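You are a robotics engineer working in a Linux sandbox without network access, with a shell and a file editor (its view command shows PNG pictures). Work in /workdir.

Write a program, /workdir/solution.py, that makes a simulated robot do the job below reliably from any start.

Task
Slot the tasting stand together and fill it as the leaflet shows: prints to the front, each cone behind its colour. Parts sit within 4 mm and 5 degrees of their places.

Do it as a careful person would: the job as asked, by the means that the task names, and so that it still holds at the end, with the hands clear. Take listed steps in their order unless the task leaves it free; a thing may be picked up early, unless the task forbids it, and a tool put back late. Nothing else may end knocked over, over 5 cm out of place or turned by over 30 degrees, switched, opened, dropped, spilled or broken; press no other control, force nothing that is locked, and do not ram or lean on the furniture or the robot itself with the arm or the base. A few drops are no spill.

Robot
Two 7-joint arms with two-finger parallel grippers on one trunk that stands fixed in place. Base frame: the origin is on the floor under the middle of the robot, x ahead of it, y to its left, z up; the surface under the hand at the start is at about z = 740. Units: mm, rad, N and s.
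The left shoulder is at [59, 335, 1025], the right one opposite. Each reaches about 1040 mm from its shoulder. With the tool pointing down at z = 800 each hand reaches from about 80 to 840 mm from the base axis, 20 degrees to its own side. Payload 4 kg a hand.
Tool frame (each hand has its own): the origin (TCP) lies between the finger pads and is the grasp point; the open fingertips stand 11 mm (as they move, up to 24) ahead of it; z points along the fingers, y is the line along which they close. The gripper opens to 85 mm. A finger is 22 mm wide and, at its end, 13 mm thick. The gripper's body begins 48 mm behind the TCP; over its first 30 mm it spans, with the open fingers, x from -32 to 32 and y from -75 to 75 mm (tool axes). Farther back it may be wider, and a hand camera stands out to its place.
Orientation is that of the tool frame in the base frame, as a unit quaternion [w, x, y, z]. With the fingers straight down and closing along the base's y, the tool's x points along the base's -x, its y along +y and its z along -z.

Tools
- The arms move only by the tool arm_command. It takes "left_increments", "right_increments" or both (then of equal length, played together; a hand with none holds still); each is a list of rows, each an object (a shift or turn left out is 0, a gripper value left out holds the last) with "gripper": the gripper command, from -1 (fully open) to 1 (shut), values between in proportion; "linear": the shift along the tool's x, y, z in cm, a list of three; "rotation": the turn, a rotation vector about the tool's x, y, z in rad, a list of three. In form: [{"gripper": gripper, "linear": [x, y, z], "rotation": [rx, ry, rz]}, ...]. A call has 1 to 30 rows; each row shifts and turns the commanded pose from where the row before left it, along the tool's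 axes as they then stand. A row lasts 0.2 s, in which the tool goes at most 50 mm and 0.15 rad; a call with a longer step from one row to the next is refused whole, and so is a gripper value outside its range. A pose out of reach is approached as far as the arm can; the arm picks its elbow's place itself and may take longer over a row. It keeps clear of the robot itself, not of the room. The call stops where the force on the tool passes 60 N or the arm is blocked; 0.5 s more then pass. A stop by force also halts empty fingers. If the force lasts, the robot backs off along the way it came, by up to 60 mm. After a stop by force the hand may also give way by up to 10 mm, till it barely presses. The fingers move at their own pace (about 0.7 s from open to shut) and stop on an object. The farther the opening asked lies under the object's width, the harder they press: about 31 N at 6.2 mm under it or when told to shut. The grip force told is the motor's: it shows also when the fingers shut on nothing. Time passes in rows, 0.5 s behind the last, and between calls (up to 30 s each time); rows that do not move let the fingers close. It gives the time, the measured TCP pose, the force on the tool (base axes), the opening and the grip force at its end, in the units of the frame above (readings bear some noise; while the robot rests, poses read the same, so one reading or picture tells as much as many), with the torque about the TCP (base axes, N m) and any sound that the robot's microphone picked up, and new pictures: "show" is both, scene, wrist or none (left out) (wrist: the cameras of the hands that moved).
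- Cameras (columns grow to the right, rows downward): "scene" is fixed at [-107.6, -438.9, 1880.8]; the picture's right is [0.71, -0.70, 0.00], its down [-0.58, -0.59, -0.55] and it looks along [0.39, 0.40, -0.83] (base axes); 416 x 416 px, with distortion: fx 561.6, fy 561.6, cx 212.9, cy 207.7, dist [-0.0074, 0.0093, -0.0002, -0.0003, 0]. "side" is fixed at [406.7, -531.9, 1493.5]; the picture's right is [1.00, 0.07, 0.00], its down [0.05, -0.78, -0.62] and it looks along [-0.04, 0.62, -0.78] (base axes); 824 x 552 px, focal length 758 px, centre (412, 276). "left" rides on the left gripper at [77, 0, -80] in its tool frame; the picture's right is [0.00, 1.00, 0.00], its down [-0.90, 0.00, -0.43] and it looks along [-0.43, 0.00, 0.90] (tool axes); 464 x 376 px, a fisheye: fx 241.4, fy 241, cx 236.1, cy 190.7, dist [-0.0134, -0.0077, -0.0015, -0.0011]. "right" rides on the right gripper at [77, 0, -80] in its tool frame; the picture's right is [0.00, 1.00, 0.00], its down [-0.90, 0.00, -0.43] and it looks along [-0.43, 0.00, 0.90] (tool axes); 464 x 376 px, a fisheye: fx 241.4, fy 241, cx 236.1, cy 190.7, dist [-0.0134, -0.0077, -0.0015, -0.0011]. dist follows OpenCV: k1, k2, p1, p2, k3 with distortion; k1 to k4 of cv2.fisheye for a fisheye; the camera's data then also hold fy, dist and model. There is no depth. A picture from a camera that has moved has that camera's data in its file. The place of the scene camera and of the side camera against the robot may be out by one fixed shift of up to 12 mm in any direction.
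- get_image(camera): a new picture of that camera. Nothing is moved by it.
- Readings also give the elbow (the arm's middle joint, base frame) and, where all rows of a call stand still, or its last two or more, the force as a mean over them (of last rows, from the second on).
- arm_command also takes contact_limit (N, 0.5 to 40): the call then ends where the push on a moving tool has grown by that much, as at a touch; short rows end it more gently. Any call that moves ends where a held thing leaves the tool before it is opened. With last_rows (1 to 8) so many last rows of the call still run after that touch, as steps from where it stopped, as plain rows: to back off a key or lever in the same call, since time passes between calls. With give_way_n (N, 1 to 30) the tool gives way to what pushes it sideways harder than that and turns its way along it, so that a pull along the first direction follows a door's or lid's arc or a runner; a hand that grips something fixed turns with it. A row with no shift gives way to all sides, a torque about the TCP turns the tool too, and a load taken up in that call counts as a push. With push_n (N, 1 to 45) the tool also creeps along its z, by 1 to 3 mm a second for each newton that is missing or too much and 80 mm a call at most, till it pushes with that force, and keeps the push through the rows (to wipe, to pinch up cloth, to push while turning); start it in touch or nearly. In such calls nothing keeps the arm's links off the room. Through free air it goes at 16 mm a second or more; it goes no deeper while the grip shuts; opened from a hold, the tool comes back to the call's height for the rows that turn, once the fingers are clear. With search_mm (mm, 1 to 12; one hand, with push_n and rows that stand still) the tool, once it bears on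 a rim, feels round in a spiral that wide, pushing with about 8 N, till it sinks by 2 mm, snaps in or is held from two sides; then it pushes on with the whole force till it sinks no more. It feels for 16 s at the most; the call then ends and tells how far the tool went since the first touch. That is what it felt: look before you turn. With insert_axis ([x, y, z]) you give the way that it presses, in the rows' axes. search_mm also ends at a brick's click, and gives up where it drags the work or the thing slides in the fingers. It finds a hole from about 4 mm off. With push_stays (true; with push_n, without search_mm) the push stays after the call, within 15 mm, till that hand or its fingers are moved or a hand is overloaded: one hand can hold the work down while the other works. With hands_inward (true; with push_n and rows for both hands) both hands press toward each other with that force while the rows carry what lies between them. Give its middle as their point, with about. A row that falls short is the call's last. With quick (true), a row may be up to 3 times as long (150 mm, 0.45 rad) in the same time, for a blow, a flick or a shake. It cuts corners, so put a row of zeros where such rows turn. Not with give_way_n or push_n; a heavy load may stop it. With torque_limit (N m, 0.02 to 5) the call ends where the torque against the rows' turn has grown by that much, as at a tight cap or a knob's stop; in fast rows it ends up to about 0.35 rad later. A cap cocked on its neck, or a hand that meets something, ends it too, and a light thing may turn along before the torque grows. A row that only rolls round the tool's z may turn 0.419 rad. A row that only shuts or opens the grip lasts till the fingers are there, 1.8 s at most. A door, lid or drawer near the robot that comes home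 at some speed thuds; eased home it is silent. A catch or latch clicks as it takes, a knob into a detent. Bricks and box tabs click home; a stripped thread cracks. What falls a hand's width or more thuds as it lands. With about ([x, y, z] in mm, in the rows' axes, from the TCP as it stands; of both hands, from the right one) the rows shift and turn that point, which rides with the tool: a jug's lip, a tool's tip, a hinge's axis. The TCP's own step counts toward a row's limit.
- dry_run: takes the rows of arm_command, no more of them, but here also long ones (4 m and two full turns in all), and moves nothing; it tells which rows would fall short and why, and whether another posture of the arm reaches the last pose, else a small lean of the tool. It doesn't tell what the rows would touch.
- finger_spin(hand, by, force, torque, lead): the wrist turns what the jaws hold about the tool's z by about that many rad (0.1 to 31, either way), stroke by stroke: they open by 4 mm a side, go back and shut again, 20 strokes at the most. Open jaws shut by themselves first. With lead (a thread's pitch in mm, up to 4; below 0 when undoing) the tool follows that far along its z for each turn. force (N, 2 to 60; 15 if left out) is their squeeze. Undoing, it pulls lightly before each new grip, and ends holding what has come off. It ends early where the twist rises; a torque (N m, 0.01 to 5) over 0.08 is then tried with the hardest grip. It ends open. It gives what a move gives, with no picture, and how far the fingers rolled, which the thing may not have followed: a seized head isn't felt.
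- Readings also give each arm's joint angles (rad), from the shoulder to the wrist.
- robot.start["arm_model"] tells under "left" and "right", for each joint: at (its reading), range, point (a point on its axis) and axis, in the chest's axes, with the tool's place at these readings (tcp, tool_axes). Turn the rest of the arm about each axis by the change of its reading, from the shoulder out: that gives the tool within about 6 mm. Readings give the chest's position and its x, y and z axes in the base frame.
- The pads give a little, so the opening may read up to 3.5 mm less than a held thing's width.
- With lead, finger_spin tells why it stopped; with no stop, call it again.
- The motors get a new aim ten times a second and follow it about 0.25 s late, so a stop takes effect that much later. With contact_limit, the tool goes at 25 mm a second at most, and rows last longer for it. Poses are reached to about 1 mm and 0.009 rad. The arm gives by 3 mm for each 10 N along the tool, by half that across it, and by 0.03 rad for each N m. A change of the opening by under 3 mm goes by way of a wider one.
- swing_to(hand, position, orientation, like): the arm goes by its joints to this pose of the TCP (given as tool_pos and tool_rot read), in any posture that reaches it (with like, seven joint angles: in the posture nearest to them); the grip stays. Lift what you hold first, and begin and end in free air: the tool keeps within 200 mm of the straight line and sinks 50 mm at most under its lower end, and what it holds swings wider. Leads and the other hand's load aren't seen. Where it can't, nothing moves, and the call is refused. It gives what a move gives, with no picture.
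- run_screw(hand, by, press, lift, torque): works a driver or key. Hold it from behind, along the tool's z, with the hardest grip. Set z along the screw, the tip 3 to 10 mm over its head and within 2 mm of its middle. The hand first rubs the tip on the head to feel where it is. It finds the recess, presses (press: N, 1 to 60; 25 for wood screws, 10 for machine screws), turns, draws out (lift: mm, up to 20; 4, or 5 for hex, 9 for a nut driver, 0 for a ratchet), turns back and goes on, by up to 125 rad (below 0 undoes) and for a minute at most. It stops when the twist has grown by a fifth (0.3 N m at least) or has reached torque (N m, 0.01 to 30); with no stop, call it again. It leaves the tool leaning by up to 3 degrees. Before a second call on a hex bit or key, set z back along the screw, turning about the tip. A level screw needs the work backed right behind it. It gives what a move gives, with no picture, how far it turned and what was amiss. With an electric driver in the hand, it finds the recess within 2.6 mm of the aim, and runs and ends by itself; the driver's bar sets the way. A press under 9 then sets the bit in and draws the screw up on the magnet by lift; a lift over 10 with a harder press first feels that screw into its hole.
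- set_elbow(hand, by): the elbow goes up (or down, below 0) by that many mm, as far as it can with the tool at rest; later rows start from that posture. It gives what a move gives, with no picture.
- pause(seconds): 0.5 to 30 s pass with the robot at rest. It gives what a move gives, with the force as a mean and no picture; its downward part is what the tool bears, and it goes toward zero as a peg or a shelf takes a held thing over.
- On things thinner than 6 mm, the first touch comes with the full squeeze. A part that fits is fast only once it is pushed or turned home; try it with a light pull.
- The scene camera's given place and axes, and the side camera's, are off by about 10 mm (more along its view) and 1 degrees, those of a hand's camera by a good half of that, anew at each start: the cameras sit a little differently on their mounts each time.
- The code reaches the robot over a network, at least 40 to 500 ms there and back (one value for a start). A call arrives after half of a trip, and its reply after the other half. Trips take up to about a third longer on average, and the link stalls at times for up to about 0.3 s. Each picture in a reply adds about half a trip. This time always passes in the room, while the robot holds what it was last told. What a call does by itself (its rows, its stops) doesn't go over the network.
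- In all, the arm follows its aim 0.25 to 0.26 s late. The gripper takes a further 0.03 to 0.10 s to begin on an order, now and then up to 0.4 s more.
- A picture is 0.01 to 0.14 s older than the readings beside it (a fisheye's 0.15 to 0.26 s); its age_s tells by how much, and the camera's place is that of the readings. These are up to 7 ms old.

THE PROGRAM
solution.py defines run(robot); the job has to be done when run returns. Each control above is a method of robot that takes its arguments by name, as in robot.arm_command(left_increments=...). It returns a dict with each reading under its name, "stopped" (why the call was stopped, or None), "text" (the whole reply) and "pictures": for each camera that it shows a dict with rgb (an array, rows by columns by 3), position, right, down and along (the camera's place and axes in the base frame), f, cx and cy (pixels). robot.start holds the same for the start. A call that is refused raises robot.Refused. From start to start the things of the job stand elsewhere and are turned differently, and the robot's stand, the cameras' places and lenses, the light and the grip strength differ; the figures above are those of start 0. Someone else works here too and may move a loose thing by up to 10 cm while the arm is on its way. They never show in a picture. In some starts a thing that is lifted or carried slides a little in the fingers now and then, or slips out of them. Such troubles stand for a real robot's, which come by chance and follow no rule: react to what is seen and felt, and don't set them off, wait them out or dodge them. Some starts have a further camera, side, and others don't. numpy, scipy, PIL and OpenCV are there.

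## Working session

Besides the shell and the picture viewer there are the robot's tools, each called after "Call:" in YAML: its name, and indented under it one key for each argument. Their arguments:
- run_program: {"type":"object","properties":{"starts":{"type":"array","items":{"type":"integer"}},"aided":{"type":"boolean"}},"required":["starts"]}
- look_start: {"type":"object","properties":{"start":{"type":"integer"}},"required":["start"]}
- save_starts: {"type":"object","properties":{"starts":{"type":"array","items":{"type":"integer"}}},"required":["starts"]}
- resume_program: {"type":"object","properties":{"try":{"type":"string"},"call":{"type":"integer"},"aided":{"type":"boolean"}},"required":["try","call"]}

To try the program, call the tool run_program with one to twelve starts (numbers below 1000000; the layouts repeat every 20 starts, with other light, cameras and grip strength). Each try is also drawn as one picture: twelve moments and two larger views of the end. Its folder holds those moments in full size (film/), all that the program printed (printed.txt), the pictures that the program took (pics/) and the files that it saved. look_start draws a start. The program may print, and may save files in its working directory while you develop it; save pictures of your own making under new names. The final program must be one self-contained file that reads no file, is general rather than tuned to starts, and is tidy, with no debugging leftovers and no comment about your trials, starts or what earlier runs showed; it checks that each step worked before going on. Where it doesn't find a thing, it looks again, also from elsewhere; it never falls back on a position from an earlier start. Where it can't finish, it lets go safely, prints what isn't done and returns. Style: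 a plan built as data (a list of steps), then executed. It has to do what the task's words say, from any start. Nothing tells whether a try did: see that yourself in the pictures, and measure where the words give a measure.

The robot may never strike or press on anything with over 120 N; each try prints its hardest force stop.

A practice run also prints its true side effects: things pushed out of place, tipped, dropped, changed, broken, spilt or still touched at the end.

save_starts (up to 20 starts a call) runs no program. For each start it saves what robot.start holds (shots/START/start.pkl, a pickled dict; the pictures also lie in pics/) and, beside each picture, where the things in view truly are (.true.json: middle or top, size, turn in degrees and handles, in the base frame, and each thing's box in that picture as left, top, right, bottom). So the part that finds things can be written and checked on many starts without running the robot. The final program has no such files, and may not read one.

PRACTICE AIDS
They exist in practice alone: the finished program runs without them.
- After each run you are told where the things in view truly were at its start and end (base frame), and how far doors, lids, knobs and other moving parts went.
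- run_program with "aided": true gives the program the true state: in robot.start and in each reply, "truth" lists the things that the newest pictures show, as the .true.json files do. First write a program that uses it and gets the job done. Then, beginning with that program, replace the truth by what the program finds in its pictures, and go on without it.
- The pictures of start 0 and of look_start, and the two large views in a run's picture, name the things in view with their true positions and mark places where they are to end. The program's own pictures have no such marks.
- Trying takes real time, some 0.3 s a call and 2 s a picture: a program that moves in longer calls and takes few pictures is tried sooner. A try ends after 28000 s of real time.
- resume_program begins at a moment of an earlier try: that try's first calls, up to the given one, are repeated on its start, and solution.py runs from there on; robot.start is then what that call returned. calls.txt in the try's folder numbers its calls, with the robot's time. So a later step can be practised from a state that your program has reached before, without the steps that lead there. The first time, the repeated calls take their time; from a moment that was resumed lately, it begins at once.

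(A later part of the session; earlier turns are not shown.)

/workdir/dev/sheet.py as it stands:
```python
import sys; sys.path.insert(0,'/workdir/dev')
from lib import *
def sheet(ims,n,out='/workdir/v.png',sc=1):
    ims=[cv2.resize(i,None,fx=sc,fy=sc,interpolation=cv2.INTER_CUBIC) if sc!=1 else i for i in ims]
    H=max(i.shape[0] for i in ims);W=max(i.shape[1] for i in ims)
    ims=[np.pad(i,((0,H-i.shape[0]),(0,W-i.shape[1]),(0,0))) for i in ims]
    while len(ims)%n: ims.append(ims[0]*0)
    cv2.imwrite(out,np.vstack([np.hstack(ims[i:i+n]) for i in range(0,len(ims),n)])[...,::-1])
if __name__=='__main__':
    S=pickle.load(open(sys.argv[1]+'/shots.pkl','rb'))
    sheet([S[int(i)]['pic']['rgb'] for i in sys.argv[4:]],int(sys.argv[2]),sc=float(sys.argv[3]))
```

```bash
cd /workdir; cat dev/p1_math.py; sed -n 1,305p dev/p2_shapes.py | head -320; cat dev/ed.py dev/ex.sh dev/sm.sh dev/t1.py; ls dev runs | head -120
```

```text
import math
from contextlib import suppress
from dataclasses import dataclass, field, replace
from functools import cache, cached_property
from itertools import islice, permutations, product

import cv2
import numpy as np
from scipy import ndimage
from scipy.spatial.transform import Rotation

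# ---------------------------------------------------------------- frames (4 x 4, mm)


def frame(position=(0, 0, 0), rotation=None):
    result = np.eye(4)
    result[:3, 3] = position
    if rotation is not None:
        result[:3, :3] = rotation
    return result


def shift(x=0.0, y=0.0, z=0.0):
    return frame((x, y, z))


def rotation_matrix(vector):
    return cv2.Rodrigues(np.asarray(vector, float))[0]


def rotation_vector(matrix):
    return Rotation.from_matrix(matrix[:3, :3]).as_rotvec()


def turn(x=0.0, y=0.0, z=0.0):
    """A turn by a rotation vector given in degrees."""
    return frame(rotation=rotation_matrix(np.radians([x, y, z])))


def inverse(pose):
    return frame(-pose[:3, :3].T @ pose[:3, 3], pose[:3, :3].T)


def carry(pose, points):
    return np.asarray(points, float) @ pose[:3, :3].T + pose[:3, 3]


def from_twist(twist):
    return frame(twist[:3], rotation_matrix(twist[3:]))


def to_twist(pose):
    return np.concatenate([pose[:3, 3], rotation_vector(pose)])


def heading(pose):
    return math.degrees(math.atan2(pose[1, 0], pose[0, 0]))


def wrap(degrees):
    return (degrees + 180.0) % 360.0 - 180.0


def gap(first, second):
    """Distance (mm) and angle (degrees) between two poses."""
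    twist = to_twist(inverse(first) @ second)
    return float(np.linalg.norm(twist[:3])), math.degrees(np.linalg.norm(twist[3:]))


def unit(vectors):
    vectors = np.asarray(vectors, float)
    return vectors / (np.linalg.norm(vectors, axis=-1, keepdims=True) + 1e-12)


# ---------------------------------------------------------------- the parts (mm)
# A part's x runs to the right, its y to the back and its z up; its origin is under its middle.

TABLE = 740.0
THICK = 6.0
PLINTH_TOP = 24.0
SLOT_X, SLOT_Y = 115.0, 18.5
POCKET = (70.0, -65.7)
POCKET_DEPTH = 16.0
TAB, SHOULDER, NOTCH, NOTCH_Y = 15.0, 90.0, 20.0, 50.0
HOLES = (-79.5, -26.5, 26.5, 79.5)
CONE_HEIGHT, CONE_RADIUS, CONE_SUNK = 100.0, 23.0, 69.5
POT_HEIGHT, POT_RADIUS = 46.0, 14.0
CONE_COLOURS = ("red", "yellow", "green", "blue")

# Hue, half width of the hue, saturation range and brightness range, taking the table as white.
PAINTS = {
    "brown": (18, 9, (0.24, 0.58), (0.25, 0.80)),
    "wood": (35, 6, (0.27, 0.68), (0.35, 2.0)),
    "red": (2, 10, (0.52, 1.0), (0.22, 2.0)),
    "yellow": (47, 7, (0.62, 1.0), (0.25, 2.0)),
    "green": (118, 25, (0.35, 1.0), (0.14, 2.0)),
    "blue": (226, 18, (0.42, 1.0), (0.14, 2.0)),
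    "gold": (32, 18, (0.2, 0.72), (0.4, 2.0)),
    "white": (0, 360, (-1.0, 0.22), (0.72, 2.0)),
    "ink": (0, 360, (-1.0, 2.0), (-1.0, 0.55)),
    "picks": (34, 14, (0.25, 0.85), (0.08, 0.85)),
}


class Boxes:
    """A set of oriented boxes."""

    def __init__(self, centres, halves, axes):
        self.centres, self.halves, self.axes = centres, halves, axes

    @staticmethod
    def of(spans):
        """From rows of x0, x1, y0, y1, z0, z1."""
        spans = np.asarray(spans, float).reshape(-1, 3, 2)
        return Boxes(spans.mean(2), np.abs(np.diff(spans, axis=2))[..., 0] / 2,
                     np.tile(np.eye(3), (len(spans), 1, 1)))

    @staticmethod
    def around(start, end, radius):
        """A square bar from start to end."""
        along = unit(end - start)
        across = unit(np.cross(along, (0, 0, 1) if abs(along[2]) < 0.9 else (1, 0, 0)))
        half = (radius, radius, np.linalg.norm(end - start) / 2 + 0.7 * radius)
        return Boxes(((start + end) / 2)[None], np.array([half]),
                     np.array([[across, np.cross(along, across), along]]))

    @staticmethod
    def join(groups):
        groups = [Boxes.of([])] + list(groups)
        return Boxes(*(np.concatenate([getattr(group, name) for group in groups])
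                       for name in ("centres", "halves", "axes")))

    def __getitem__(self, which):
        return Boxes(self.centres[which], self.halves[which], self.axes[which])

    def at(self, pose):
        return Boxes(carry(pose, self.centres), self.halves, self.axes @ pose[:3, :3].T)

    def grown(self, margin):
        return Boxes(self.centres, self.halves + margin, self.axes)

    @cached_property
    def extents(self):
        return (np.abs(self.axes) * self.halves[:, :, None]).sum(1)

    @cached_property
    def corners(self):
        return self.centres[:, None] + (grid(*[(-1, 1)] * 3) * self.halves[:, None]) @ self.axes

    def clearance(self, other, enough=30.0):
        """The distance to the other boxes (a lower bound, up to enough); below 0 where they overlap."""
        offsets = other.centres[None] - self.centres[:, None]
        a, b = np.nonzero((np.abs(offsets) - self.extents[:, None] - other.extents[None]).max(2) < enough)
        if not len(a):
            return enough
        mine, theirs = self.axes[a], other.axes[b]
        normals = np.concatenate([mine, theirs, unit(np.cross(mine[:, :, None], theirs[:, None]).reshape(-1, 9, 3))], 1)
        apart = (np.abs(normals @ offsets[a, b][:, :, None])
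                 - np.abs(normals @ mine.transpose(0, 2, 1)) @ self.halves[a][:, :, None]
                 - np.abs(normals @ theirs.transpose(0, 2, 1)) @ other.halves[b][:, :, None])[..., 0]
        apart[(normals ** 2).sum(2) < 0.9] = -np.inf
        return min(float(apart.max(1).min()), enough)

    def hide(self, eye, points):
        """For each point, whether a box stands between it and the eye."""
        starts = np.einsum("bij,bj->bi", self.axes, eye - self.centres)[:, None]
        rays = (points - eye)[None] @ self.axes.transpose(0, 2, 1)
        rays[np.abs(rays) < 1e-9] = 1e-9
        halves = self.halves[:, None]
        low, high = (-halves - starts) / rays, (halves - starts) / rays
        enter, leave = np.minimum(low, high).max(2), np.maximum(low, high).min(2)
        return ((enter < leave) & (enter > 0) & (enter < 1)).any(0)


def rectangle(x0, x1, y0, y1):
    return [(x0, y0), (x1, y0), (x1, y1), (x0, y1)]


def circle(x, y, radius, count=20):
    angles = np.arange(count) * 2 * np.pi / count
    radius *= 1 + (np.pi / count) ** 2 / 2
    return list(zip(x + radius * np.cos(angles), y + radius * np.sin(angles)))


def mirrored(right_half):
    return right_half + [(-x, y) for x, y in reversed(right_half)]


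def grid(xs, ys, zs):
    return np.stack(np.meshgrid(xs, ys, zs, indexing="ij"), -1).reshape(-1, 3).astype(float)


class Board:
    """A flat part: its outline, holes and prints, extruded along y (upright) or along z."""

    def __init__(self, paint, outline, depth, upright, spans, holes=(), pits=(), spacing=6.0):
        self.boxes = Boxes.of(spans)
        self.paint, self.spacing, self.upright = paint, spacing, upright
        self.normal = np.array([0.0, -1, 0] if upright else [0.0, 0, 1])
        self.levels = (-depth / 2, depth / 2) if upright else (0.0, depth)
        self.rows, self.paints = [], []
        for loop in [outline] + [hole[::-1] for hole in holes]:
            self._add_loop(loop)
        for pit in pits:
            self.add_print(pit[::-1], paint)

    def _lift(self, point, level=0.0):
        flat = (point[0], 0, point[1]) if self.upright else (point[0], point[1], 0)
        return np.array(flat, float) + level * self.normal

    def _walk(self, loop):
        """Points along a loop, with the way along it and the way out of it."""
        loop = np.array(loop, float)
        for start, end in zip(loop, np.roll(loop, -1, 0)):
            length = np.linalg.norm(end - start)
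            along = (end - start) / length
            count = max(2 if length > 5.5 else 1, int(length / self.spacing))
            for share in (np.arange(count) + 0.5) / count:
                yield start + share * (end - start), self._lift(along), self._lift((along[1], -along[0]))

    def _add(self, point, tangent, first, second, paint):
        """An edge point that shows where just one of the two facets that meet in it does."""
        self.rows.append(np.concatenate([point, tangent, first, second]))
        self.paints.append(paint)

    def _add_loop(self, loop):
        for point, along, out in self._walk(loop):
            for level, side in zip(self.levels, (-1, 1)):
                self._add(self._lift(point, level), along, side * self.normal, out, self.paint)
        loop = np.array(loop, float)
        for before, corner, after in zip(np.roll(loop, 1, 0), loop, np.roll(loop, -1, 0)):
            into, onward = unit(corner - before), unit(after - corner)
            if into[0] * onward[1] - into[1] * onward[0] > 0.5:
                for level in np.linspace(*self.levels, 7)[2:5]:
                    self._add(self._lift(corner, level), self.normal, self._lift((into[1], -into[0])),
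                              self._lift((onward[1], -onward[0])), self.paint)

    def add_print(self, loop, paint):
        """An edge of paint on the front (or top) face."""
        for point, along, out in self._walk(loop):
            self._add(self._lift(point, self.levels[1]), along, self.normal, 1e-6 * out, paint)

    def edges(self, eye):
        """The edge points that face the eye: place, tangent, the way into their paint, the paint."""
        points, tangents, first, second = np.split(np.array(self.rows), 4, axis=1)
        sight = unit(eye - points)
        facing_first, facing_second = (sight * first).sum(1), (sight * second).sum(1)
        printed = np.linalg.norm(second, axis=1) < 0.5
        shown = np.where(printed, facing_first > 0.2, (facing_first > 0) != (facing_second > 0))
        inward = np.where(printed[:, None], -unit(second), -(first + second))
        return points[shown], tangents[shown], inward[shown], np.array(self.paints)[shown]


def round_spans(radius, bottom, top):
    """Boxes that together come close to a cylinder."""
    square = Boxes.of([(-radius, radius, -0.27 * radius, 0.27 * radius, bottom, top)])
    return Boxes.join(square.at(turn(z=angle)) for angle in range(0, 180, 30))


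def ring(radius, height, angles):
    """Points, tangents and outward directions of a level circle."""
    out = np.stack([np.cos(angles), np.sin(angles), 0 * angles], 1)
    return radius * out + (0, 0, height), np.cross((0, 0, 1), out), out


def flanks(eye, radius, slope, heights):
    """The two outline flanks of an upright round body whose radius grows by slope from radius at z = 0."""
    reach = (radius + slope * eye[2]) / max(np.hypot(eye[0], eye[1]), 1e-6)
    if abs(reach) > 0.95:
        return []
    angles = math.atan2(eye[1], eye[0]) + np.array([-1, 1]) * math.acos(reach)
    rings = [ring(radius + slope * height, height, angles) for height in heights]
    return [(points, unit(slope * out + (0, 0, 1)), -out) for points, _, out in rings]


class Cone:
    SLOPE = 0.215
    normal = np.array([0.0, -1, 0])

    def __init__(self, paint):
        self.paint = paint
        self.boxes = Boxes.join([round_spans(CONE_RADIUS, 85, CONE_HEIGHT), round_spans(19.5, 68, 85),
                                 Boxes.of([(-14, 14, -14, 14, 35, 68), (-7, 7, -7, 7, 0, 35)])])

    def edges(self, eye):
        tip = CONE_RADIUS - self.SLOPE * CONE_HEIGHT
        pieces = flanks(eye, tip, self.SLOPE, list(range(6, 62, 5)) + list(range(74, 100, 3)))
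        points, tangents, out = ring(CONE_RADIUS, CONE_HEIGHT, np.radians(np.arange(0, 360, 10)))
        outer = (unit(eye - points) * (out - (0, 0, self.SLOPE))).sum(1) > 0.12
        pieces.append((points[outer], tangents[outer], -(self.SLOPE * out + (0, 0, 1))[outer]))
        paints = [self.paint] * sum(len(piece[0]) for piece in pieces)
        beyond = ~outer & (eye[2] > CONE_HEIGHT)
        pieces.append((points[beyond], tangents[beyond], -out[beyond]))
        paints += [""] * int(beyond.sum())
        return (*(np.concatenate(column) for column in zip(*pieces)), np.array(paints))


class Pot:
    paint, normal = "white", Cone.normal
    boxes = Boxes.join([round_spans(POT_RADIUS, 0, POT_HEIGHT), Boxes.of([(-9, 9, -9, 9, POT_HEIGHT, 58)])])

    def edges(self, eye):
        around = math.atan2(eye[1], eye[0]) + np.radians(np.arange(-105, 106, 7))
        foot, foot_tangents, _ = ring(POT_RADIUS, 0.0, around[5:-5:2])
        pieces = [ring(11.8, POT_HEIGHT, around), (foot, foot_tangents, np.tile([0.0, 0, 1], (len(foot), 1)))]
        paints = ["white"] * (len(around) + len(foot))
        pieces += flanks(eye, POT_RADIUS, 0.0, range(8, 47, 3))
        columns = [np.concatenate(column) for column in zip(*pieces)]
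        return (*columns, np.array(paints + [""] * (len(columns[0]) - len(paints))))


def notched_foot(x):
    """The right half of the lower edge of a board that hangs in the side boards' notches."""
    return [(x - 6.3, 0), (x - 3.3, 3), (x - 3.3, NOTCH), (x + 3.3, NOTCH), (x + 3.3, 3), (x + 6.3, 0),
            (128, 0), (131, 3)]


def both_sides(spans):
    return list(spans) + [(-x1, -x0, *rest) for x0, x1, *rest in spans]


def make_rail(colours):
    rail = Board("white", mirrored(notched_foot(SLOT_X) + [(131, 47), (128, 50)]), THICK, True,
                 [(-111.7, 111.7, -3, 3, 0, 50)]
                 + both_sides([(111.7, 118.3, -3, 3, NOTCH, 50), (118.3, 131, -3, 3, 0, 50)]))
    for x, colour in zip(HOLES, colours):
        rail.add_print(rectangle(x - 21.2, x + 21.2, 21, 44), colour)
    return rail


PLINTH = Board("brown", rectangle(-135, 135, -88.5, 88.5), PLINTH_TOP, False,
               [(-135, 135, -88.5, 88.5, 0, PLINTH_TOP)], spacing=7.0,
               pits=[circle(*POCKET, 14.7)]
               + [rectangle(x - 3.3, x + 3.3, SLOT_Y - 40.5, SLOT_Y + 40.5) for x in (-SLOT_X, SLOT_X)])
SIDE = Board("wood", mirrored([(40, 2), (40, 16), (66, 16), (66, 87.5), (63, 90.5), (56.3, 90.5), (53.3, 87.5),
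                               (53.3, 70.5), (46.7, 70.5), (46.7, 87.5), (43.7, 90.5), (12, 90.5), (12, 96),
                               (9, 99)]), THICK, True,
             [(-40, 40, -3, 3, 0, TAB), (-66, 66, -3, 3, TAB, 70), (-46.7, 46.7, -3, 3, 70, SHOULDER),
              (-12, 12, -3, 3, SHOULDER, 99)] + both_sides([(53.3, 66, -3, 3, 70, SHOULDER)]), spacing=4.0)
SIGN = Board("red", mirrored(notched_foot(SLOT_X) + [(131, 105), (110, 121.5), (55, 133.5)]), THICK, True,
             [(-111.7, 111.7, -3, 3, 0, 122), (-90, 90, -3, 3, 122, 134)]
             + both_sides([(111.7, 118.3, -3, 3, NOTCH, 118), (118.3, 131, -3, 3, 0, 110)]))
SHELF = Board("wood", rectangle(-131, 131, -26, 26), THICK, False,
              [(-131, 131, y0, y1, 0, THICK) for y0, y1 in ((-26, -16.5), (16.5, 26))]
              + [(x - 10, x + 10, -16.5, 16.5, 0, THICK) for x in (-53, 0, 53)]
              + both_sides([(96, 111.3, -16.5, 16.5, 0, THICK), (118.7, 131, -16.5, 16.5, 0, THICK)]),
              holes=[circle(x, 0, 16.5) for x in HOLES]
              + [rectangle(x - 3.7, x + 3.7, -12.5, 12.5) for x in (-SLOT_X, SLOT_X)])


class Fixture:
    """A thing that is only kept clear of."""
    paint = None

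    def __init__(self, boxes):
        self.boxes = boxes


RACK = Fixture(Boxes.of([(-100, 100, -85, 85, 0, 6)]
                        + [(-100, 100, y + d, y + d + 7, 6, 24) for y in (-63, -21, 21, 63) for d in (-11, 4)]))
SHELF_REST = Fixture(Boxes.of(both_sides([(46, 59, -34, 34, 0, 14)])))
CARRIER = Fixture(Boxes.of([(-150, 150, -40, 40, 79, 85), (-150, 150, -40, 40, 0, 4)]
                           + both_sides([(144, 150, -40, 40, 0, 85)])))
UNSEEN = Fixture(Boxes.of([(150, 900, -700, 700, TABLE, TABLE + 142)]))
LEAFLET_LEAN = 36.0
LEAFLET = Fixture(Boxes.of([(-215, 215, -12, 120, 0, 330)]).at(turn(x=-LEAFLET_LEAN)))


class Thing:
    def __init__(self, name, shape, pose):
        self.name, self.shape, self.pose = name, shape, pose

    def boxes(self):
        return self.shape.boxes.at(self.pose)

    def moved(self, motion):
        return Thing(self.name, self.shape, motion @ self.pose)


def sub(f,a,b):
    s=open(f).read(); assert s.count(a)==1,(f,a,s.count(a)); open(f,'w').write(s.replace(a,b))
def rep(f,a,b,new):
    """replace from a up to (not including) b"""
    s=open(f).read(); assert s.count(a)==1,(f,a,s.count(a)); i=s.index(a); j=s.index(b,i+len(a)) if b else len(s); open(f,'w').write(s[:i]+new+s[j:])
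#!/bin/bash
# ex.sh RUN FROM N : log from pattern on, with long runs of fits cut short
sed -n "/$2/,\$p" /workdir/runs/$1*/log.txt | awk '/fit#/{n++; if(n>2) next} /look/{n=0} {print}' | sed -E "s/ T \[[^]]*\]//; s/\{'contact_limit': ([0-9.]+)\}/L\1/; s/arm_c //; s/ q +$//" | cut -c1-${4:-170} | head -$3
#!/bin/bash
# sm.sh PREFIX : troubles and rescues of each run
for d in /workdir/runs/$1*; do echo "== $(basename $d)"; grep -E "^(STEP|FOUND|TROUBLE|PRINT|   rescue|   meet|REFUSED|[A-Za-z]*Error)" $d/log.txt | awk '/^STEP/{s=$0; next} {if(s!=""){printf "[%s] ",substr(s,6); s=""} print}' | sed -E "s/TROUBLE //; s/Trouble\('the .* slipped out of the hand'\)/LOST/; s/FOUND [a-z ]*/F /; s/  +/ /g; s/\[ /[/g" | cut -c1-${2:-130} | awk '{printf "%s%s", (/^\[/?"\n":" | "), $0} END{print ""}'; done
from stray_test import *
sol.dbg=print
run='/workdir/runs/021_start16'
_s=sol.search
def s2(views,marks,*a):
    r=_s(views,marks,*a); print('search',marks[0][1],r[0],r[1][:3,3]); return r
sol.search=s2
_f=sol.fit
def f2(t,*a):
    r=_f(t,*a); print('fit',t.pose[:3,3],r); return r
sol.fit=f2
cell,part,vs=setup(run,'blue cone',[107,108,109]); e=part.pose; t=time.time()
cell.homes={c+' cone':None for c in ('red','yellow','green')}
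f=find_cones(cell,vs,around(cell.things['carrier'].pose,170)); print([(t.name,t.pose[:3,3]) for t in f],e[:3,3], cell.things['carrier'].pose[:3,3])
save([draw(v,[(part,(0,255,255))],cell.screens(part),size=460,crop=False) for v in vs])
dev:
__pycache__
bak
build.py
cal.py
cal0.pkl
cal2.py
cal3.py
cmp.py
col_test.py
cone_test.py
ed.py
edge_test.py
ex.sh
fake.py
fk.sh
geo.py
geo2.py
geo3.py
geo4.py
hook_cfg.py
hook_drop.py
hook_move.py
hook_some.py
hook_stats.py
hunt_test.py
kin_test.py
landed.py
leaf.py
lg.sh
lib.py
mounts.py
nov_test.py
ov.py
p1_math.py
p2_shapes.py
p3_vision.py
p4_arm.py
p5_survey.py
p6_job.py
p7_hands.py
plan_test.py
pot_test.py
pot_test2.py
prof.py
rect.py
rescue2.py
rescue_test.py
resid.py
sheet.py
shove_test.py
show.py
sm.sh
sol.py
stats_fit.py
stray2.py
stray_test.py
strays.pkl
strays2.pkl
stuck.py
sv_test.py
t1.py
t2.py
tail_dev.py
why.py
why2.py
why3.py
world.py

runs:
003_start0
004_start0
005_start0
006_start0
007_start0
008_start0
009_start11
009_start16
009_start18
009_start19
009_start7
009_start9
010_start0
010_start7
011_start0
011_start7
012_start7
013_start0
013_start1
013_start2
013_start3
013_start4
013_start5
014_start20
014_start21
014_start22
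014_start23
014_start24
014_start26
015_start27
015_start28
015_start29
015_start30
015_start31
015_start32
015_start33
015_start34
015_start35
015_start36
015_start38
015_start39
016_start1203
016_start140
016_start20
016_start25
016_start30
016_start300011
016_start37
016_start482
016_start5516
```

```bash
cd /workdir; cat dev/stray_test.py | head -70; cat dev/ov.py; cat dev/tail_dev.py; dev/ex.sh 025_start58 "STEP toothpick" 70 200
```

```text
from ov import *
import sol,re,types
np.set_printoptions(suppress=True,precision=2,linewidth=200); sol.dbg=lambda *a:None
FIX={'rack':RACK,'shelf rest':SHELF_REST,'carrier':CARRIER,'leaflet':LEAFLET}
def cases(prefix):
    for run in sorted(glob.glob('/workdir/runs/%s*'%prefix)):
        for l in open(run+'/log.txt'):
            m=re.match(r'STRAY (.*) \[([\d, ]+)\] \[(.*)\]',l)
            if m: yield run,m[1],eval('['+m[2]+']'),np.array(m[3].split(),float)
def setup(run,name,ids):
    vs=[load_view(run,i) for i in ids]
    cell=Cell.__new__(Cell); cell.things={k:Thing(k,FIX.get(k) or shape_of(k),p) for k,p in vs[-1].things.items()}
    return cell,cell.things[name],vs
if __name__=='__main__':
    ims=[]
    for spec in sys.argv[1:]:
        prefix,key=spec.split(':')
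        for run,name,ids,pt in cases(prefix):
            if key not in name or not (run.endswith(prefix) or 'start' not in prefix): continue
            cell,part,vs=setup(run,name,ids); t=time.time(); ok=match_stray(cell,part,vs,pt,[])
            s=fit(Thing(name,part.shape,part.pose),vs,cell.screens(part),ANY_WAY,(2,))
            print(run[-11:],name,ok,part.boxes().corners.mean((0,1)),part.pose[:3,2],' '.join('%.2f/%d'%x for x in s),'%.0fs'%(time.time()-t),flush=True)
            ims+=[draw(v,[(part,(0,255,255))],cell.screens(part),size=330,pad=35) for v in vs]
    save(ims,4)
"""overlay: python3 ov.py RUN FIT [views...]  -> v.png (crop round the thing, zoomed)"""
import sys,pickle,glob,time
sys.path.insert(0,'/workdir/dev')
from sol import *
from sheet import sheet
def shape_of(name):
    if 'side' in name: return SIDE
    if 'rail' in name: return make_rail(CONE_COLOURS)
    if 'sign' in name: return SIGN
    if name=='cone shelf': return SHELF
    if name=='plinth': return PLINTH
    if 'pot' in name: return Pot()
    if name.endswith('cone'): return Cone(name.split()[0])
def rundir(r):
    g=sorted(glob.glob('/workdir/runs/%s*'%r)); return g[0]
def load_view(run,i,offset=None):
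    d=pickle.load(open('%s/views/%03d.pkl'%(run,i),'rb'))
    c=Camera(); c.offset=d['offset'] if offset is None else offset; c.white=d['white']
    v=View(c,d['pic']); v.robot=Boxes(*d['robot']); v.id=i; v.things=d['things']; v.hand=d['hand']; return v
def draw(v,items,others,Z=3,crop=True,size=640,pad=25):
    im=cv2.resize(np.clip(v.rgb,0,255).astype(np.uint8),None,fx=Z,fy=Z,interpolation=cv2.INTER_CUBIC)
    allp=[]
    for thing,col in items:
        e=visible_edges(v,thing,others)
        if not len(e[0]): continue
        p=v.pixels(carry(thing.pose,e[0])); allp.append(p)
        for x,y in p: cv2.circle(im,(int((x+.5)*Z*4-2),int((y+.5)*Z*4-2)),5,col,-1,cv2.LINE_AA,2)
    if crop and allp:
        p=np.vstack(allp); a=np.maximum(p.min(0)-pad,0)*Z; b=(p.max(0)+pad)*Z
        im=im[int(a[1]):int(b[1]),int(a[0]):int(b[0])]
    s=size/max(im.shape[:2]); im=cv2.resize(im,None,fx=s,fy=s,interpolation=cv2.INTER_AREA if s<1 else cv2.INTER_CUBIC)
    out=np.zeros((size,size,3),np.uint8); out[:im.shape[0],:im.shape[1]]=im
    cv2.putText(out,str(v.id),(5,20),0,0.7,(255,0,255),2)
    return out
def save(ims,n=None):
    n=n or min(len(ims),3 if len(ims)!=4 else 2)
    while len(ims)%n: ims.append(np.zeros_like(ims[0]))
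    S=np.vstack([np.hstack(ims[i:i+n]) for i in range(0,len(ims),n)])
    cv2.imwrite('/workdir/v.png',S[...,::-1])
if __name__=='__main__':
    run=rundir(sys.argv[1]); F=pickle.load(open(run+'/fits.pkl','rb')); ims=[]
    for spec in sys.argv[2:]:
        if spec[0]=='v':   # a whole view with all things
            v=load_view(run,int(spec[1:])); ims.append(draw(v,[],None,crop=False)); continue
        k,*vs=spec.split(':')
        name,ids,p0,p1,oth,play,offs=F[int(k)]
        for i,off in zip(ids,offs):
            if vs and str(i) not in vs[0].split(','): continue
            v=load_view(run,i,off)
            ims.append(draw(v,[(Thing(name,shape_of(name),p1),(0,255,255))],Boxes(*oth)))
    save(ims)


# ==== development hooks
import time, pickle as _pk, builtins as _b, traceback as _tb, os as _os
np.set_printoptions(suppress=True, precision=2, linewidth=200)
_LOG = None; _N = [0]; _CELL = [None]; _T0 = [time.time()]
def dbg(*a):
    global _LOG
    if _LOG is None: _LOG = open('log.txt', 'w')
    _b.print(*a, file=_LOG, flush=True)
def print(*a):
    _b.print(*a); dbg('PRINT', *a)
def _ps(p): return '[%.1f %.1f %.1f|%.1f t%.1f]' % (*p[:3, 3], heading(p), math.degrees(math.acos(min(1, abs(p[2, 2])))))
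_look = Cell.look
def _look2(self, arm):
    v = _look(self, arm); v.id = _N[0]; _N[0] += 1; _CELL[0] = self
    _os.makedirs('views', exist_ok=True)
    _pk.dump(dict(pic=v.lens, hand=arm.name, robot=(v.robot.centres, v.robot.halves, v.robot.axes), offset=arm.camera.offset, white=arm.camera.white,
                  things={k: t.pose for k, t in self.things.items()}), open('views/%03d.pkl' % v.id, 'wb'))
    dbg('look', v.id, arm.name, _ps(arm.tool)); return v
Cell.look = _look2
_fit = fit; _F = []
def fit(thing, views, others, play, *a, **k):
    p0 = thing.pose; s = _fit(thing, views, others, play, *a, **k)
    d = to_twist(inverse(p0) @ thing.pose); d[3:] = np.degrees(d[3:])
    dbg('  fit#%d' % len(_F), thing.name, [v.id for v in views], _ps(thing.pose), 'd', d.round(1), ' '.join('%.2f/%d' % x for x in s))
    _F.append((thing.name, [v.id for v in views], p0, thing.pose, (others.centres, others.halves, others.axes), play, [v.camera.offset for v in views]))
    _pk.dump(_F, open('fits.pkl', 'wb')); return s
_search = search
def search(views, marks, *a, **k):
    if len(a) > 3: return _search(views, marks, *a)
    t = time.process_time(); r = _search(views, marks, *a, **k); dbg('  search', marks[0][1], '%.2f' % r[0], _ps(r[1]), '%.1fs' % (time.process_time() - t)); return r
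class _Proxy:
    def __init__(s, r): s._r = r; s.start = r.start; s.Refused = r.Refused; s.n = 0
    def __getattr__(s, name):
        def call(**k):
            s.n += 1
            try: r = getattr(s._r, name)(**k)
            except s.Refused as e: dbg('REFUSED', name, e); raise
            if name not in ('get_image', 'dry_run'):
                h = k.get('hand') or ('left' if 'left_increments' in k else 'right')
                rows = k.get(h + '_increments', [])
                extra = [l for l in r['text'].split('\n') if not l.startswith(('left_', 'right_', 'time_s', 'chest', 'left joints', 'right joints'))]
                dbg('#%d %.0fs' % (s.n, r['time_s']), name[:5], h[0], len(rows), {a: b for a, b in k.items() if a in ('contact_limit', 'push_n', 'search_mm')} or '', r[h + '_tool_pos'], 'F', r[h + '_force'], 'T', r[h + '_torque'], 'w', r[h + '_grip_width'], r[h + '_grasp_force'],
                    'q', np.round(r[h + '_joint angles'], 1).tolist() if len(rows) > 8 or name != 'arm_command' else '', ' | '.join(extra).replace('the force on the tool changed by as much as was asked; the commanded pose now lies on the row\'s line, as far along as the tool got', 'touch')[:260])
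            return r
        return call
_run = run
def run(robot):
    try: _run(_Proxy(robot))
    except Exception: dbg(_tb.format_exc()); raise
    finally:
        c = _CELL[0]
        if c:
            for k, t in c.things.items(): dbg('END', k, _ps(t.pose))
            for a in c.arms: dbg('END mount', a.name, to_twist(a.camera.offset) * [1, 1, 1, 1e3, 1e3, 1e3], a.camera.white)
        dbg('END real %.0fs cpu %.0fs' % (time.time() - _T0[0], time.process_time()))
STEP toothpick pot
   choice left 2.5 [ 0.26  0.   -0.97] 56
#317 831s l 2  [452.0, 111.7, 938.8] F [-0.1, 0.4, 0.4] w 40.5 0.1
#318 839s l 29  [235.8, 32.2, 917.1] F [0.2, 1.0, -0.7] w 40.5 0.1 q [0.7, 0.5, -0.8, 1.9, 0.6, 1.1, 0.6] 
#319 840s l 2  [235.8, 32.2, 917.3] F [-0.4, -0.3, -0.2] w 40.5 0.1
look 86 left [235.4 32.0 917.4|-135.2 t15.3]
  fit#422 toothpick pot [86] [239.3 34.6 740.3|45.0 t0.3] d [ 0.7  0.4 -0.2 -0.  -0.   0. ] 0.65/68
  fit#423 toothpick pot [86] [243.0 34.8 740.5|45.0 t0.4] d [-2.9  4.2 -0.   0.   0.   0. ] 0.47/68
#320 844s l 12 L6 [236.1, 30.4, 843.7] F [0.4, 0.4, 0.7] w 40.5 0.1 q [0.8, 0.6, -0.7, 2.0, 0.7, 1.0, 0.4] 
#321 846s l 2  [236.2, 30.3, 843.9] F [-0.3, -1.4, 0.4] w 40.5 0.0
look 87 left [235.6 29.9 844.1|-135.1 t15.1]
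  fit#429 toothpick pot [87] [239.1 34.6 740.1|45.0 t0.3] d [-0.2  0.1 -0.2  0.  -0.   0. ] 0.50/68
  fit#430 toothpick pot [87] [244.3 36.8 740.3|45.0 t0.3] d [-1.3  4.3 -0.  -0.1 -0.  -0. ] 0.29/68
#322 848s l 5 L6 [237.0, 31.6, 823.1] F [0.1, 1.0, -0.1] w 40.5 0.0
#323 852s l 15 L5 [237.4, 31.0, 787.8] F [0.1, 0.9, -0.6] w 40.5 0.2 q [0.8, 0.7, -0.6, 2.1, 0.9, 0.8, 0.3] 
#324 854s l 6  [237.3, 32.0, 787.1] F [-1.2, 0.1, 0.9] w 27.7 40.1
#325 856s l 10 L12 [237.8, 33.1, 816.8] F [-0.2, 0.2, 0.0] w 27.7 40.3 q [0.8, 0.6, -0.7, 2.1, 0.8, 0.9, 0.4] 
#326 866s r 24  [292.3, -643.3, 1091.9] F [-1.6, 0.7, 0.5] w 85.3 0.1 q [-0.9, 0.2, 0.0, 1.5, -0.0, 1.5, 0.1] 
#327 873s l 30  [537.1, 90.8, 837.5] F [0.7, -0.7, -0.3] w 27.7 40.0 q [0.3, 0.9, -0.2, 1.1, 0.1, 1.3, -0.4] 
#328 874s l 1  [537.3, 90.6, 837.8] F [0.5, 0.2, -0.2] w 27.7 40.0
#329 880s r 25  [493.3, -36.8, 919.7] F [0.4, -0.7, 0.0] w 85.3 0.0 q [-0.1, 0.5, -0.5, 2.0, -0.9, 0.5, -1.4] 
#330 881s l 2  [537.3, 90.6, 837.8] F [-0.3, 0.2, -0.6] w 27.7 39.6
look 88 left [537.5 90.5 837.6|-8.1 t14.6]
#331 882s r 2  [493.4, -36.9, 919.8] F [-0.1, -0.4, -0.1] w 85.3 0.0
look 89 right [493.9 -36.2 920.2|-105.0 t39.9]
  fit#436 plinth [88, 89] [457.8 30.3 740.0|81.7 t0.0] d [-0.1 -0.   0.  -0.   0.  -0. ] 0.48/81 0.92/60
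  fit#437 plinth [88, 89] [444.0 -63.8 740.0|81.6 t0.0] d [-0.1  0.   0.  -0.  -0.  -0. ] 0.00/82 0.34/68
   off [-1.26  3.03 23.64  6.9  -0.91  2.19]
#332 888s l 5 L6 [534.7, 88.0, 814.1] F [-0.5, 0.5, 0.4] w 27.7 39.3
#333 890s l 2  [534.6, 88.0, 814.0] F [-0.1, 0.5, -0.6] w 27.7 40.0
look 90 left [534.7 87.6 814.5|-8.6 t15.3]
#334 891s r 2  [493.4, -36.9, 919.8] F [-1.0, 0.4, -0.9] w 85.3 0.0
look 91 right [493.9 -36.2 920.2|-105.0 t39.9]
  fit#476 plinth [90, 91] [457.8 30.2 740.0|81.7 t0.0] d [-0.1 -0.   0.  -0.  -0.   0. ] 0.20/64 0.90/49
  fit#477 plinth [90, 91] [444.0 -63.8 740.0|81.6 t0.0] d [-0.  0.  0. -0.  0. -0.] 0.00/50 0.34/68
   off [-32.17   4.34  34.39   2.92  90.81 -10.59]
#335 900s l 14 L6 [537.2, 86.7, 813.5] F [0.1, 0.0, 0.3] w 27.7 39.7 q [0.4, 1.2, -0.2, 0.7, 0.1, 1.8, -0.4] left hand out of reach, approached as far as the arm can: row 4 (row 4: joint 6 at its end 
TROUBLE Blocked('the left hand met something')
#336 905s r 24  [287.3, -642.4, 1090.2] F [-0.5, -0.2, 0.2] w 85.3 0.0 q [-0.9, 0.2, 0.0, 1.5, -0.0, 1.4, 0.1] 
#337 912s l 27  [288.8, 641.4, 1088.6] F [-0.3, -0.7, -0.2] w 27.7 39.9 q [-0.7, 0.2, 0.3, 1.5, -0.1, 1.4, 0.1] 
#338 913s swing l 0  [288.9, 641.4, 1088.3] F [0.1, 0.7, -0.8] w 27.7 39.4 q [-0.9, 0.2, 0.1, 1.5, -0.0, 1.4, 0.1] 
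TROUBLE Trouble('no free way for the left arm')
#339 920s l 30 L5 [288.3, 641.5, 1027.7] F [-1.0, 0.9, -0.6] w 27.7 39.3 q [-0.9, 0.2, 0.0, 1.7, 0.0, 1.2, 0.1] 
#340 926s l 30 L5 [288.2, 642.0, 967.9] F [-0.5, -0.9, -1.0] w 27.7 39.8 q [-0.9, 0.3, 0.0, 1.8, 0.0, 1.1, 0.1] 
#341 933s l 30 L5 [288.6, 641.8, 909.1] F [0.0, -0.6, 0.0] w 27.7 39.5 q [-0.9, 0.4, 0.0, 1.9, -0.0, 0.9, 0.1] 
#342 940s l 30 L5 [288.5, 643.2, 848.9] F [0.0, 0.2, -0.7] w 27.7 39.8 q [-0.9, 0.5, 0.0, 2.0, -0.0, 0.7, 0.1] 
#343 942s l 30 L5 [288.5, 643.2, 838.3] F [0.4, 0.1, 0.8] w 27.7 40.1 q [-0.9, 0.5, 0.0, 2.0, -0.0, 0.7, 0.1] stopped in row 8 (left hand): touch
#344 944s l 4  [288.5, 643.1, 838.2] F [0.3, 0.3, 0.6] w 40.4 0.1
#345 947s l 13 L10 [289.1, 643.2, 891.6] F [-0.4, -0.3, -1.3] w 40.4 0.2 q [-0.9, 0.4, 0.0, 1.9, -0.0, 0.8, 0.1] 
#346 950s l 11 L15 [288.7, 643.6, 938.6] F [0.2, 1.0, 0.8] w 40.4 0.1 q [-0.9, 0.3, 0.0, 1.9, -0.0, 1.0, 0.1] 
#347 952s l 8  [287.8, 640.8, 1089.8] F [0.5, 0.9, 0.3] w 40.4 0.1
#348 954s l 2  [287.8, 640.8, 1089.6] F [0.1, 0.3, 0.4] w 85.3 0.1
#349 958s l 20  [307.3, 664.0, 1041.8] F [0.0, 0.1, 0.6] w 85.3 0.1 q [-0.6, 0.4, 0.3, 1.5, 0.0, 1.4, -2.2] 
#350 959s l 2  [307.3, 663.9, 1041.9] F [0.0, 0.2, 0.3] w 85.3 0.1
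look 92 left [307.0 663.9 1042.2|-179.9 t10.2]
#351 962s l 7  [199.6, 667.2, 977.1] F [-0.4, -0.1, -0.3] w 85.3 0.0
#352 962s l 2  [199.7, 667.2, 977.0] F [-0.3, 0.5, 0.5] w 85.3 0.1
look 93 left [199.3 667.4 977.1|179.9 t20.2]
#353 969s l 30  [257.5, 579.5, 976.0] F [-0.1, 0.3, -1.0] w 85.3 0.0 q [-1.1, 0.1, -0.6, 2.0, 0.5, 1.1, 1.2] 
#354 972s l 9  [271.2, 558.3, 976.4] F [-0.5, 0.0, 0.0] w 85.3 0.1 q [-1.1, -0.1, -0.4, 2.3, 0.2, 0.7, 2.5] 
#355 973s l 2  [271.2, 558.4, 976.4] F [0.2, 0.7, 0.2] w 85.3 0.0
look 94 left [270.8 558.1 976.3|-110.3 t19.8]
#356 980s l 30  [274.8, 772.7, 974.4] F [-0.5, 0.2, 0.1] w 85.3 0.1 q [-1.2, 0.7, 0.1, 1.2, -0.3, 1.6, -0.6] 
#357 981s l 2  [274.9, 772.6, 974.4] F [-0.1, 0.3, -0.5] w 85.3 0.0
look 95 left [274.9 773.1 974.4|110.0 t20.2]
STRAY toothpick pot [92, 93, 94, 95] [311.45 665.73 770.  ]
   hunt [0.81 0.8  0.77 0.77 0.73 0.72 0.72 0.71 0.7  0.7 ]
  fit#548 toothpick pot [92, 93, 94, 95] [311.9 665.7 833.8|43.4 t75.2] d [ 0.2  0.3 -0.3 -1.7 -0.3 -0. ] 0.31/68 0.31/68 0.24/68 0.41/68
  fit#549 toothpick pot [92, 93, 94, 95] [533.0 89.9 748.0|81.7 t0.0] d [0. 0. 0. 0. 0. 0.] 0.00/0 0.00/0 0.00/0 0.00/0
FOUND toothpick pot [323.84 604.53 753.6 ] [-0.73 -0.69  0.04]
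```

```bash
cd /workdir; export OMP_NUM_THREADS=1; grep -n "fit#4[3-9][0-9] tooth" runs/025_start58/log.txt | cut -c1-170 | awk 'NR%3==1' | head -30; cd dev; python3 ov.py 025_start58 438 478
```

```text
916:  fit#430 toothpick pot [87] [244.3 36.8 740.3|45.0 t0.3] d [-1.3  4.3 -0.  -0.1 -0.  -0. ] 0.29/68
919:  fit#433 toothpick pot [87] [234.7 36.2 740.4|45.0 t0.4] d [ 4.3 -2.   0.1  0.   0.1  0. ] 0.16/68
955:  fit#457 toothpick pot [88, 89] [534.6 91.7 790.5|171.9 t1.2] d [-0.7 -0.6  0.1 -0.5 -1.  -0. ] 0.34/41 0.67/33
958:  fit#460 toothpick pot [88, 89] [536.5 90.7 787.2|171.9 t5.3] d [ 2.   0.1 -3.1 -1.3 -1.9  0. ] 0.51/49 0.53/36
961:  fit#463 toothpick pot [88, 89] [539.4 87.5 792.4|174.3 t9.6] d [-1.9 -1.7  1.6 -0.1 -0.9 -0. ] 0.25/44 0.62/32
964:  fit#466 toothpick pot [88, 89] [538.0 95.1 787.6|169.5 t9.6] d [ 1.2  0.7 -3.   0.5 -0.8 -0. ] 0.29/52 0.40/35
967:  fit#469 toothpick pot [88, 89] [537.7 90.4 779.4|171.9 t6.6] d [ 0.5  0.2 -1.1 -0.2 -0.4 -0. ] 0.15/55 0.58/36
970:  fit#472 toothpick pot [88, 89] [537.3 87.3 780.0|174.3 t9.3] d [ 0.4 -1.5 -0.6 -0.7 -0.8  0. ] 0.19/52 0.66/38
973:  fit#475 toothpick pot [88, 89] [538.5 94.6 779.9|169.4 t10.2] d [ 0.3  0.8 -0.9  0.3 -0.2  0. ] 0.12/51 0.64/36
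1003:  fit#499 toothpick pot [90, 91] [526.1 90.7 767.4|172.4 t6.6] d [ 2.4 -0.2 -1.  -0.6  0.2  0. ] 0.29/42 0.33/33
```

View /workdir/v.png

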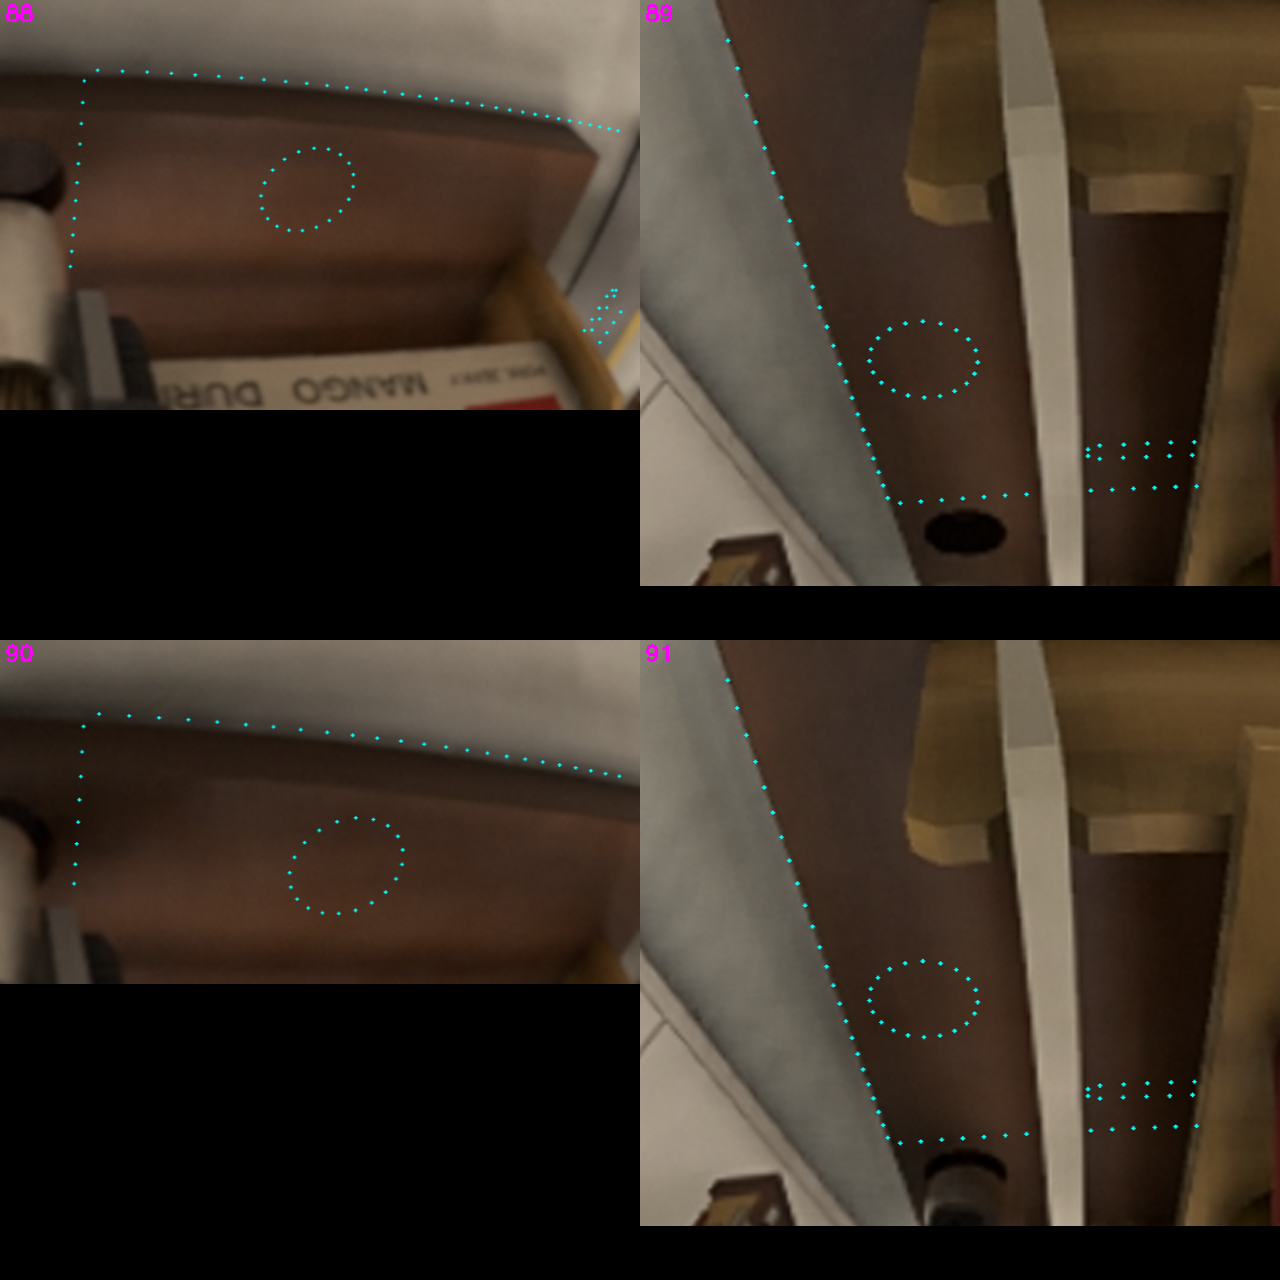

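```bash
cd /workdir; export OMP_NUM_THREADS=1; grep -n "toothpick pot \[90, 91\]" runs/025_start58/log.txt | cut -c1-170 | head -8; grep -n "toothpick pot \[88, 89\]" runs/025_start58/log.txt | cut -c1-170 | head -3; cd dev; python3 ov.py 025_start58 457 497
```

```text
1001:  fit#497 toothpick pot [90, 91] [531.7 91.8 767.1|171.6 t0.3] d [ 1.3 -2.2 -0.7 -0.2  0.2  0. ] 0.28/46 0.30/33
1002:  fit#498 toothpick pot [90, 91] [531.7 91.8 767.1|171.6 t0.3] d [ 1.3 -2.2 -0.7 -0.2  0.2  0. ] 0.28/46 0.30/33
1003:  fit#499 toothpick pot [90, 91] [526.1 90.7 767.4|172.4 t6.6] d [ 2.4 -0.2 -1.  -0.6  0.2  0. ] 0.29/42 0.33/33
1004:  fit#500 toothpick pot [90, 91] [537.4 89.5 768.7|170.8 t8.3] d [-0.5 -0.9  0.5  0.2  1.2 -0. ] 0.33/39 0.55/29
1005:  fit#501 toothpick pot [90, 91] [531.0 85.4 767.5|173.5 t8.7] d [ 1.2 -0.6 -0.6  0.8  0.4 -0. ] 0.30/47 0.44/34
1006:  fit#502 toothpick pot [90, 91] [528.2 86.6 769.3|173.9 t10.0] d [-0.  -1.   1.1  0.   0.5 -0. ] 0.28/47 0.34/32
1007:  fit#503 toothpick pot [90, 91] [536.7 85.3 768.2|173.3 t11.3] d [-0.3 -1.3 -0.2 -0.2  0.9  0. ] 0.30/47 0.52/29
1008:  fit#504 toothpick pot [90, 91] [530.4 94.4 765.5|169.8 t7.3] d [ 3.1  0.6 -2.5  0.4 -0.9 -0. ] 0.57/44 0.29/34
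955:  fit#457 toothpick pot [88, 89] [534.6 91.7 790.5|171.9 t1.2] d [-0.7 -0.6  0.1 -0.5 -1.  -0. ] 0.34/41 0.67/33
956:  fit#458 toothpick pot [88, 89] [534.6 91.7 790.5|171.9 t1.2] d [-0.7 -0.6  0.1 -0.5 -1.  -0. ] 0.34/41 0.67/33
957:  fit#459 toothpick pot [88, 89] [531.1 91.8 791.1|171.9 t4.9] d [-1.6 -0.3  0.5 -0.6  2.1  0. ] 0.42/40 0.46/35
```

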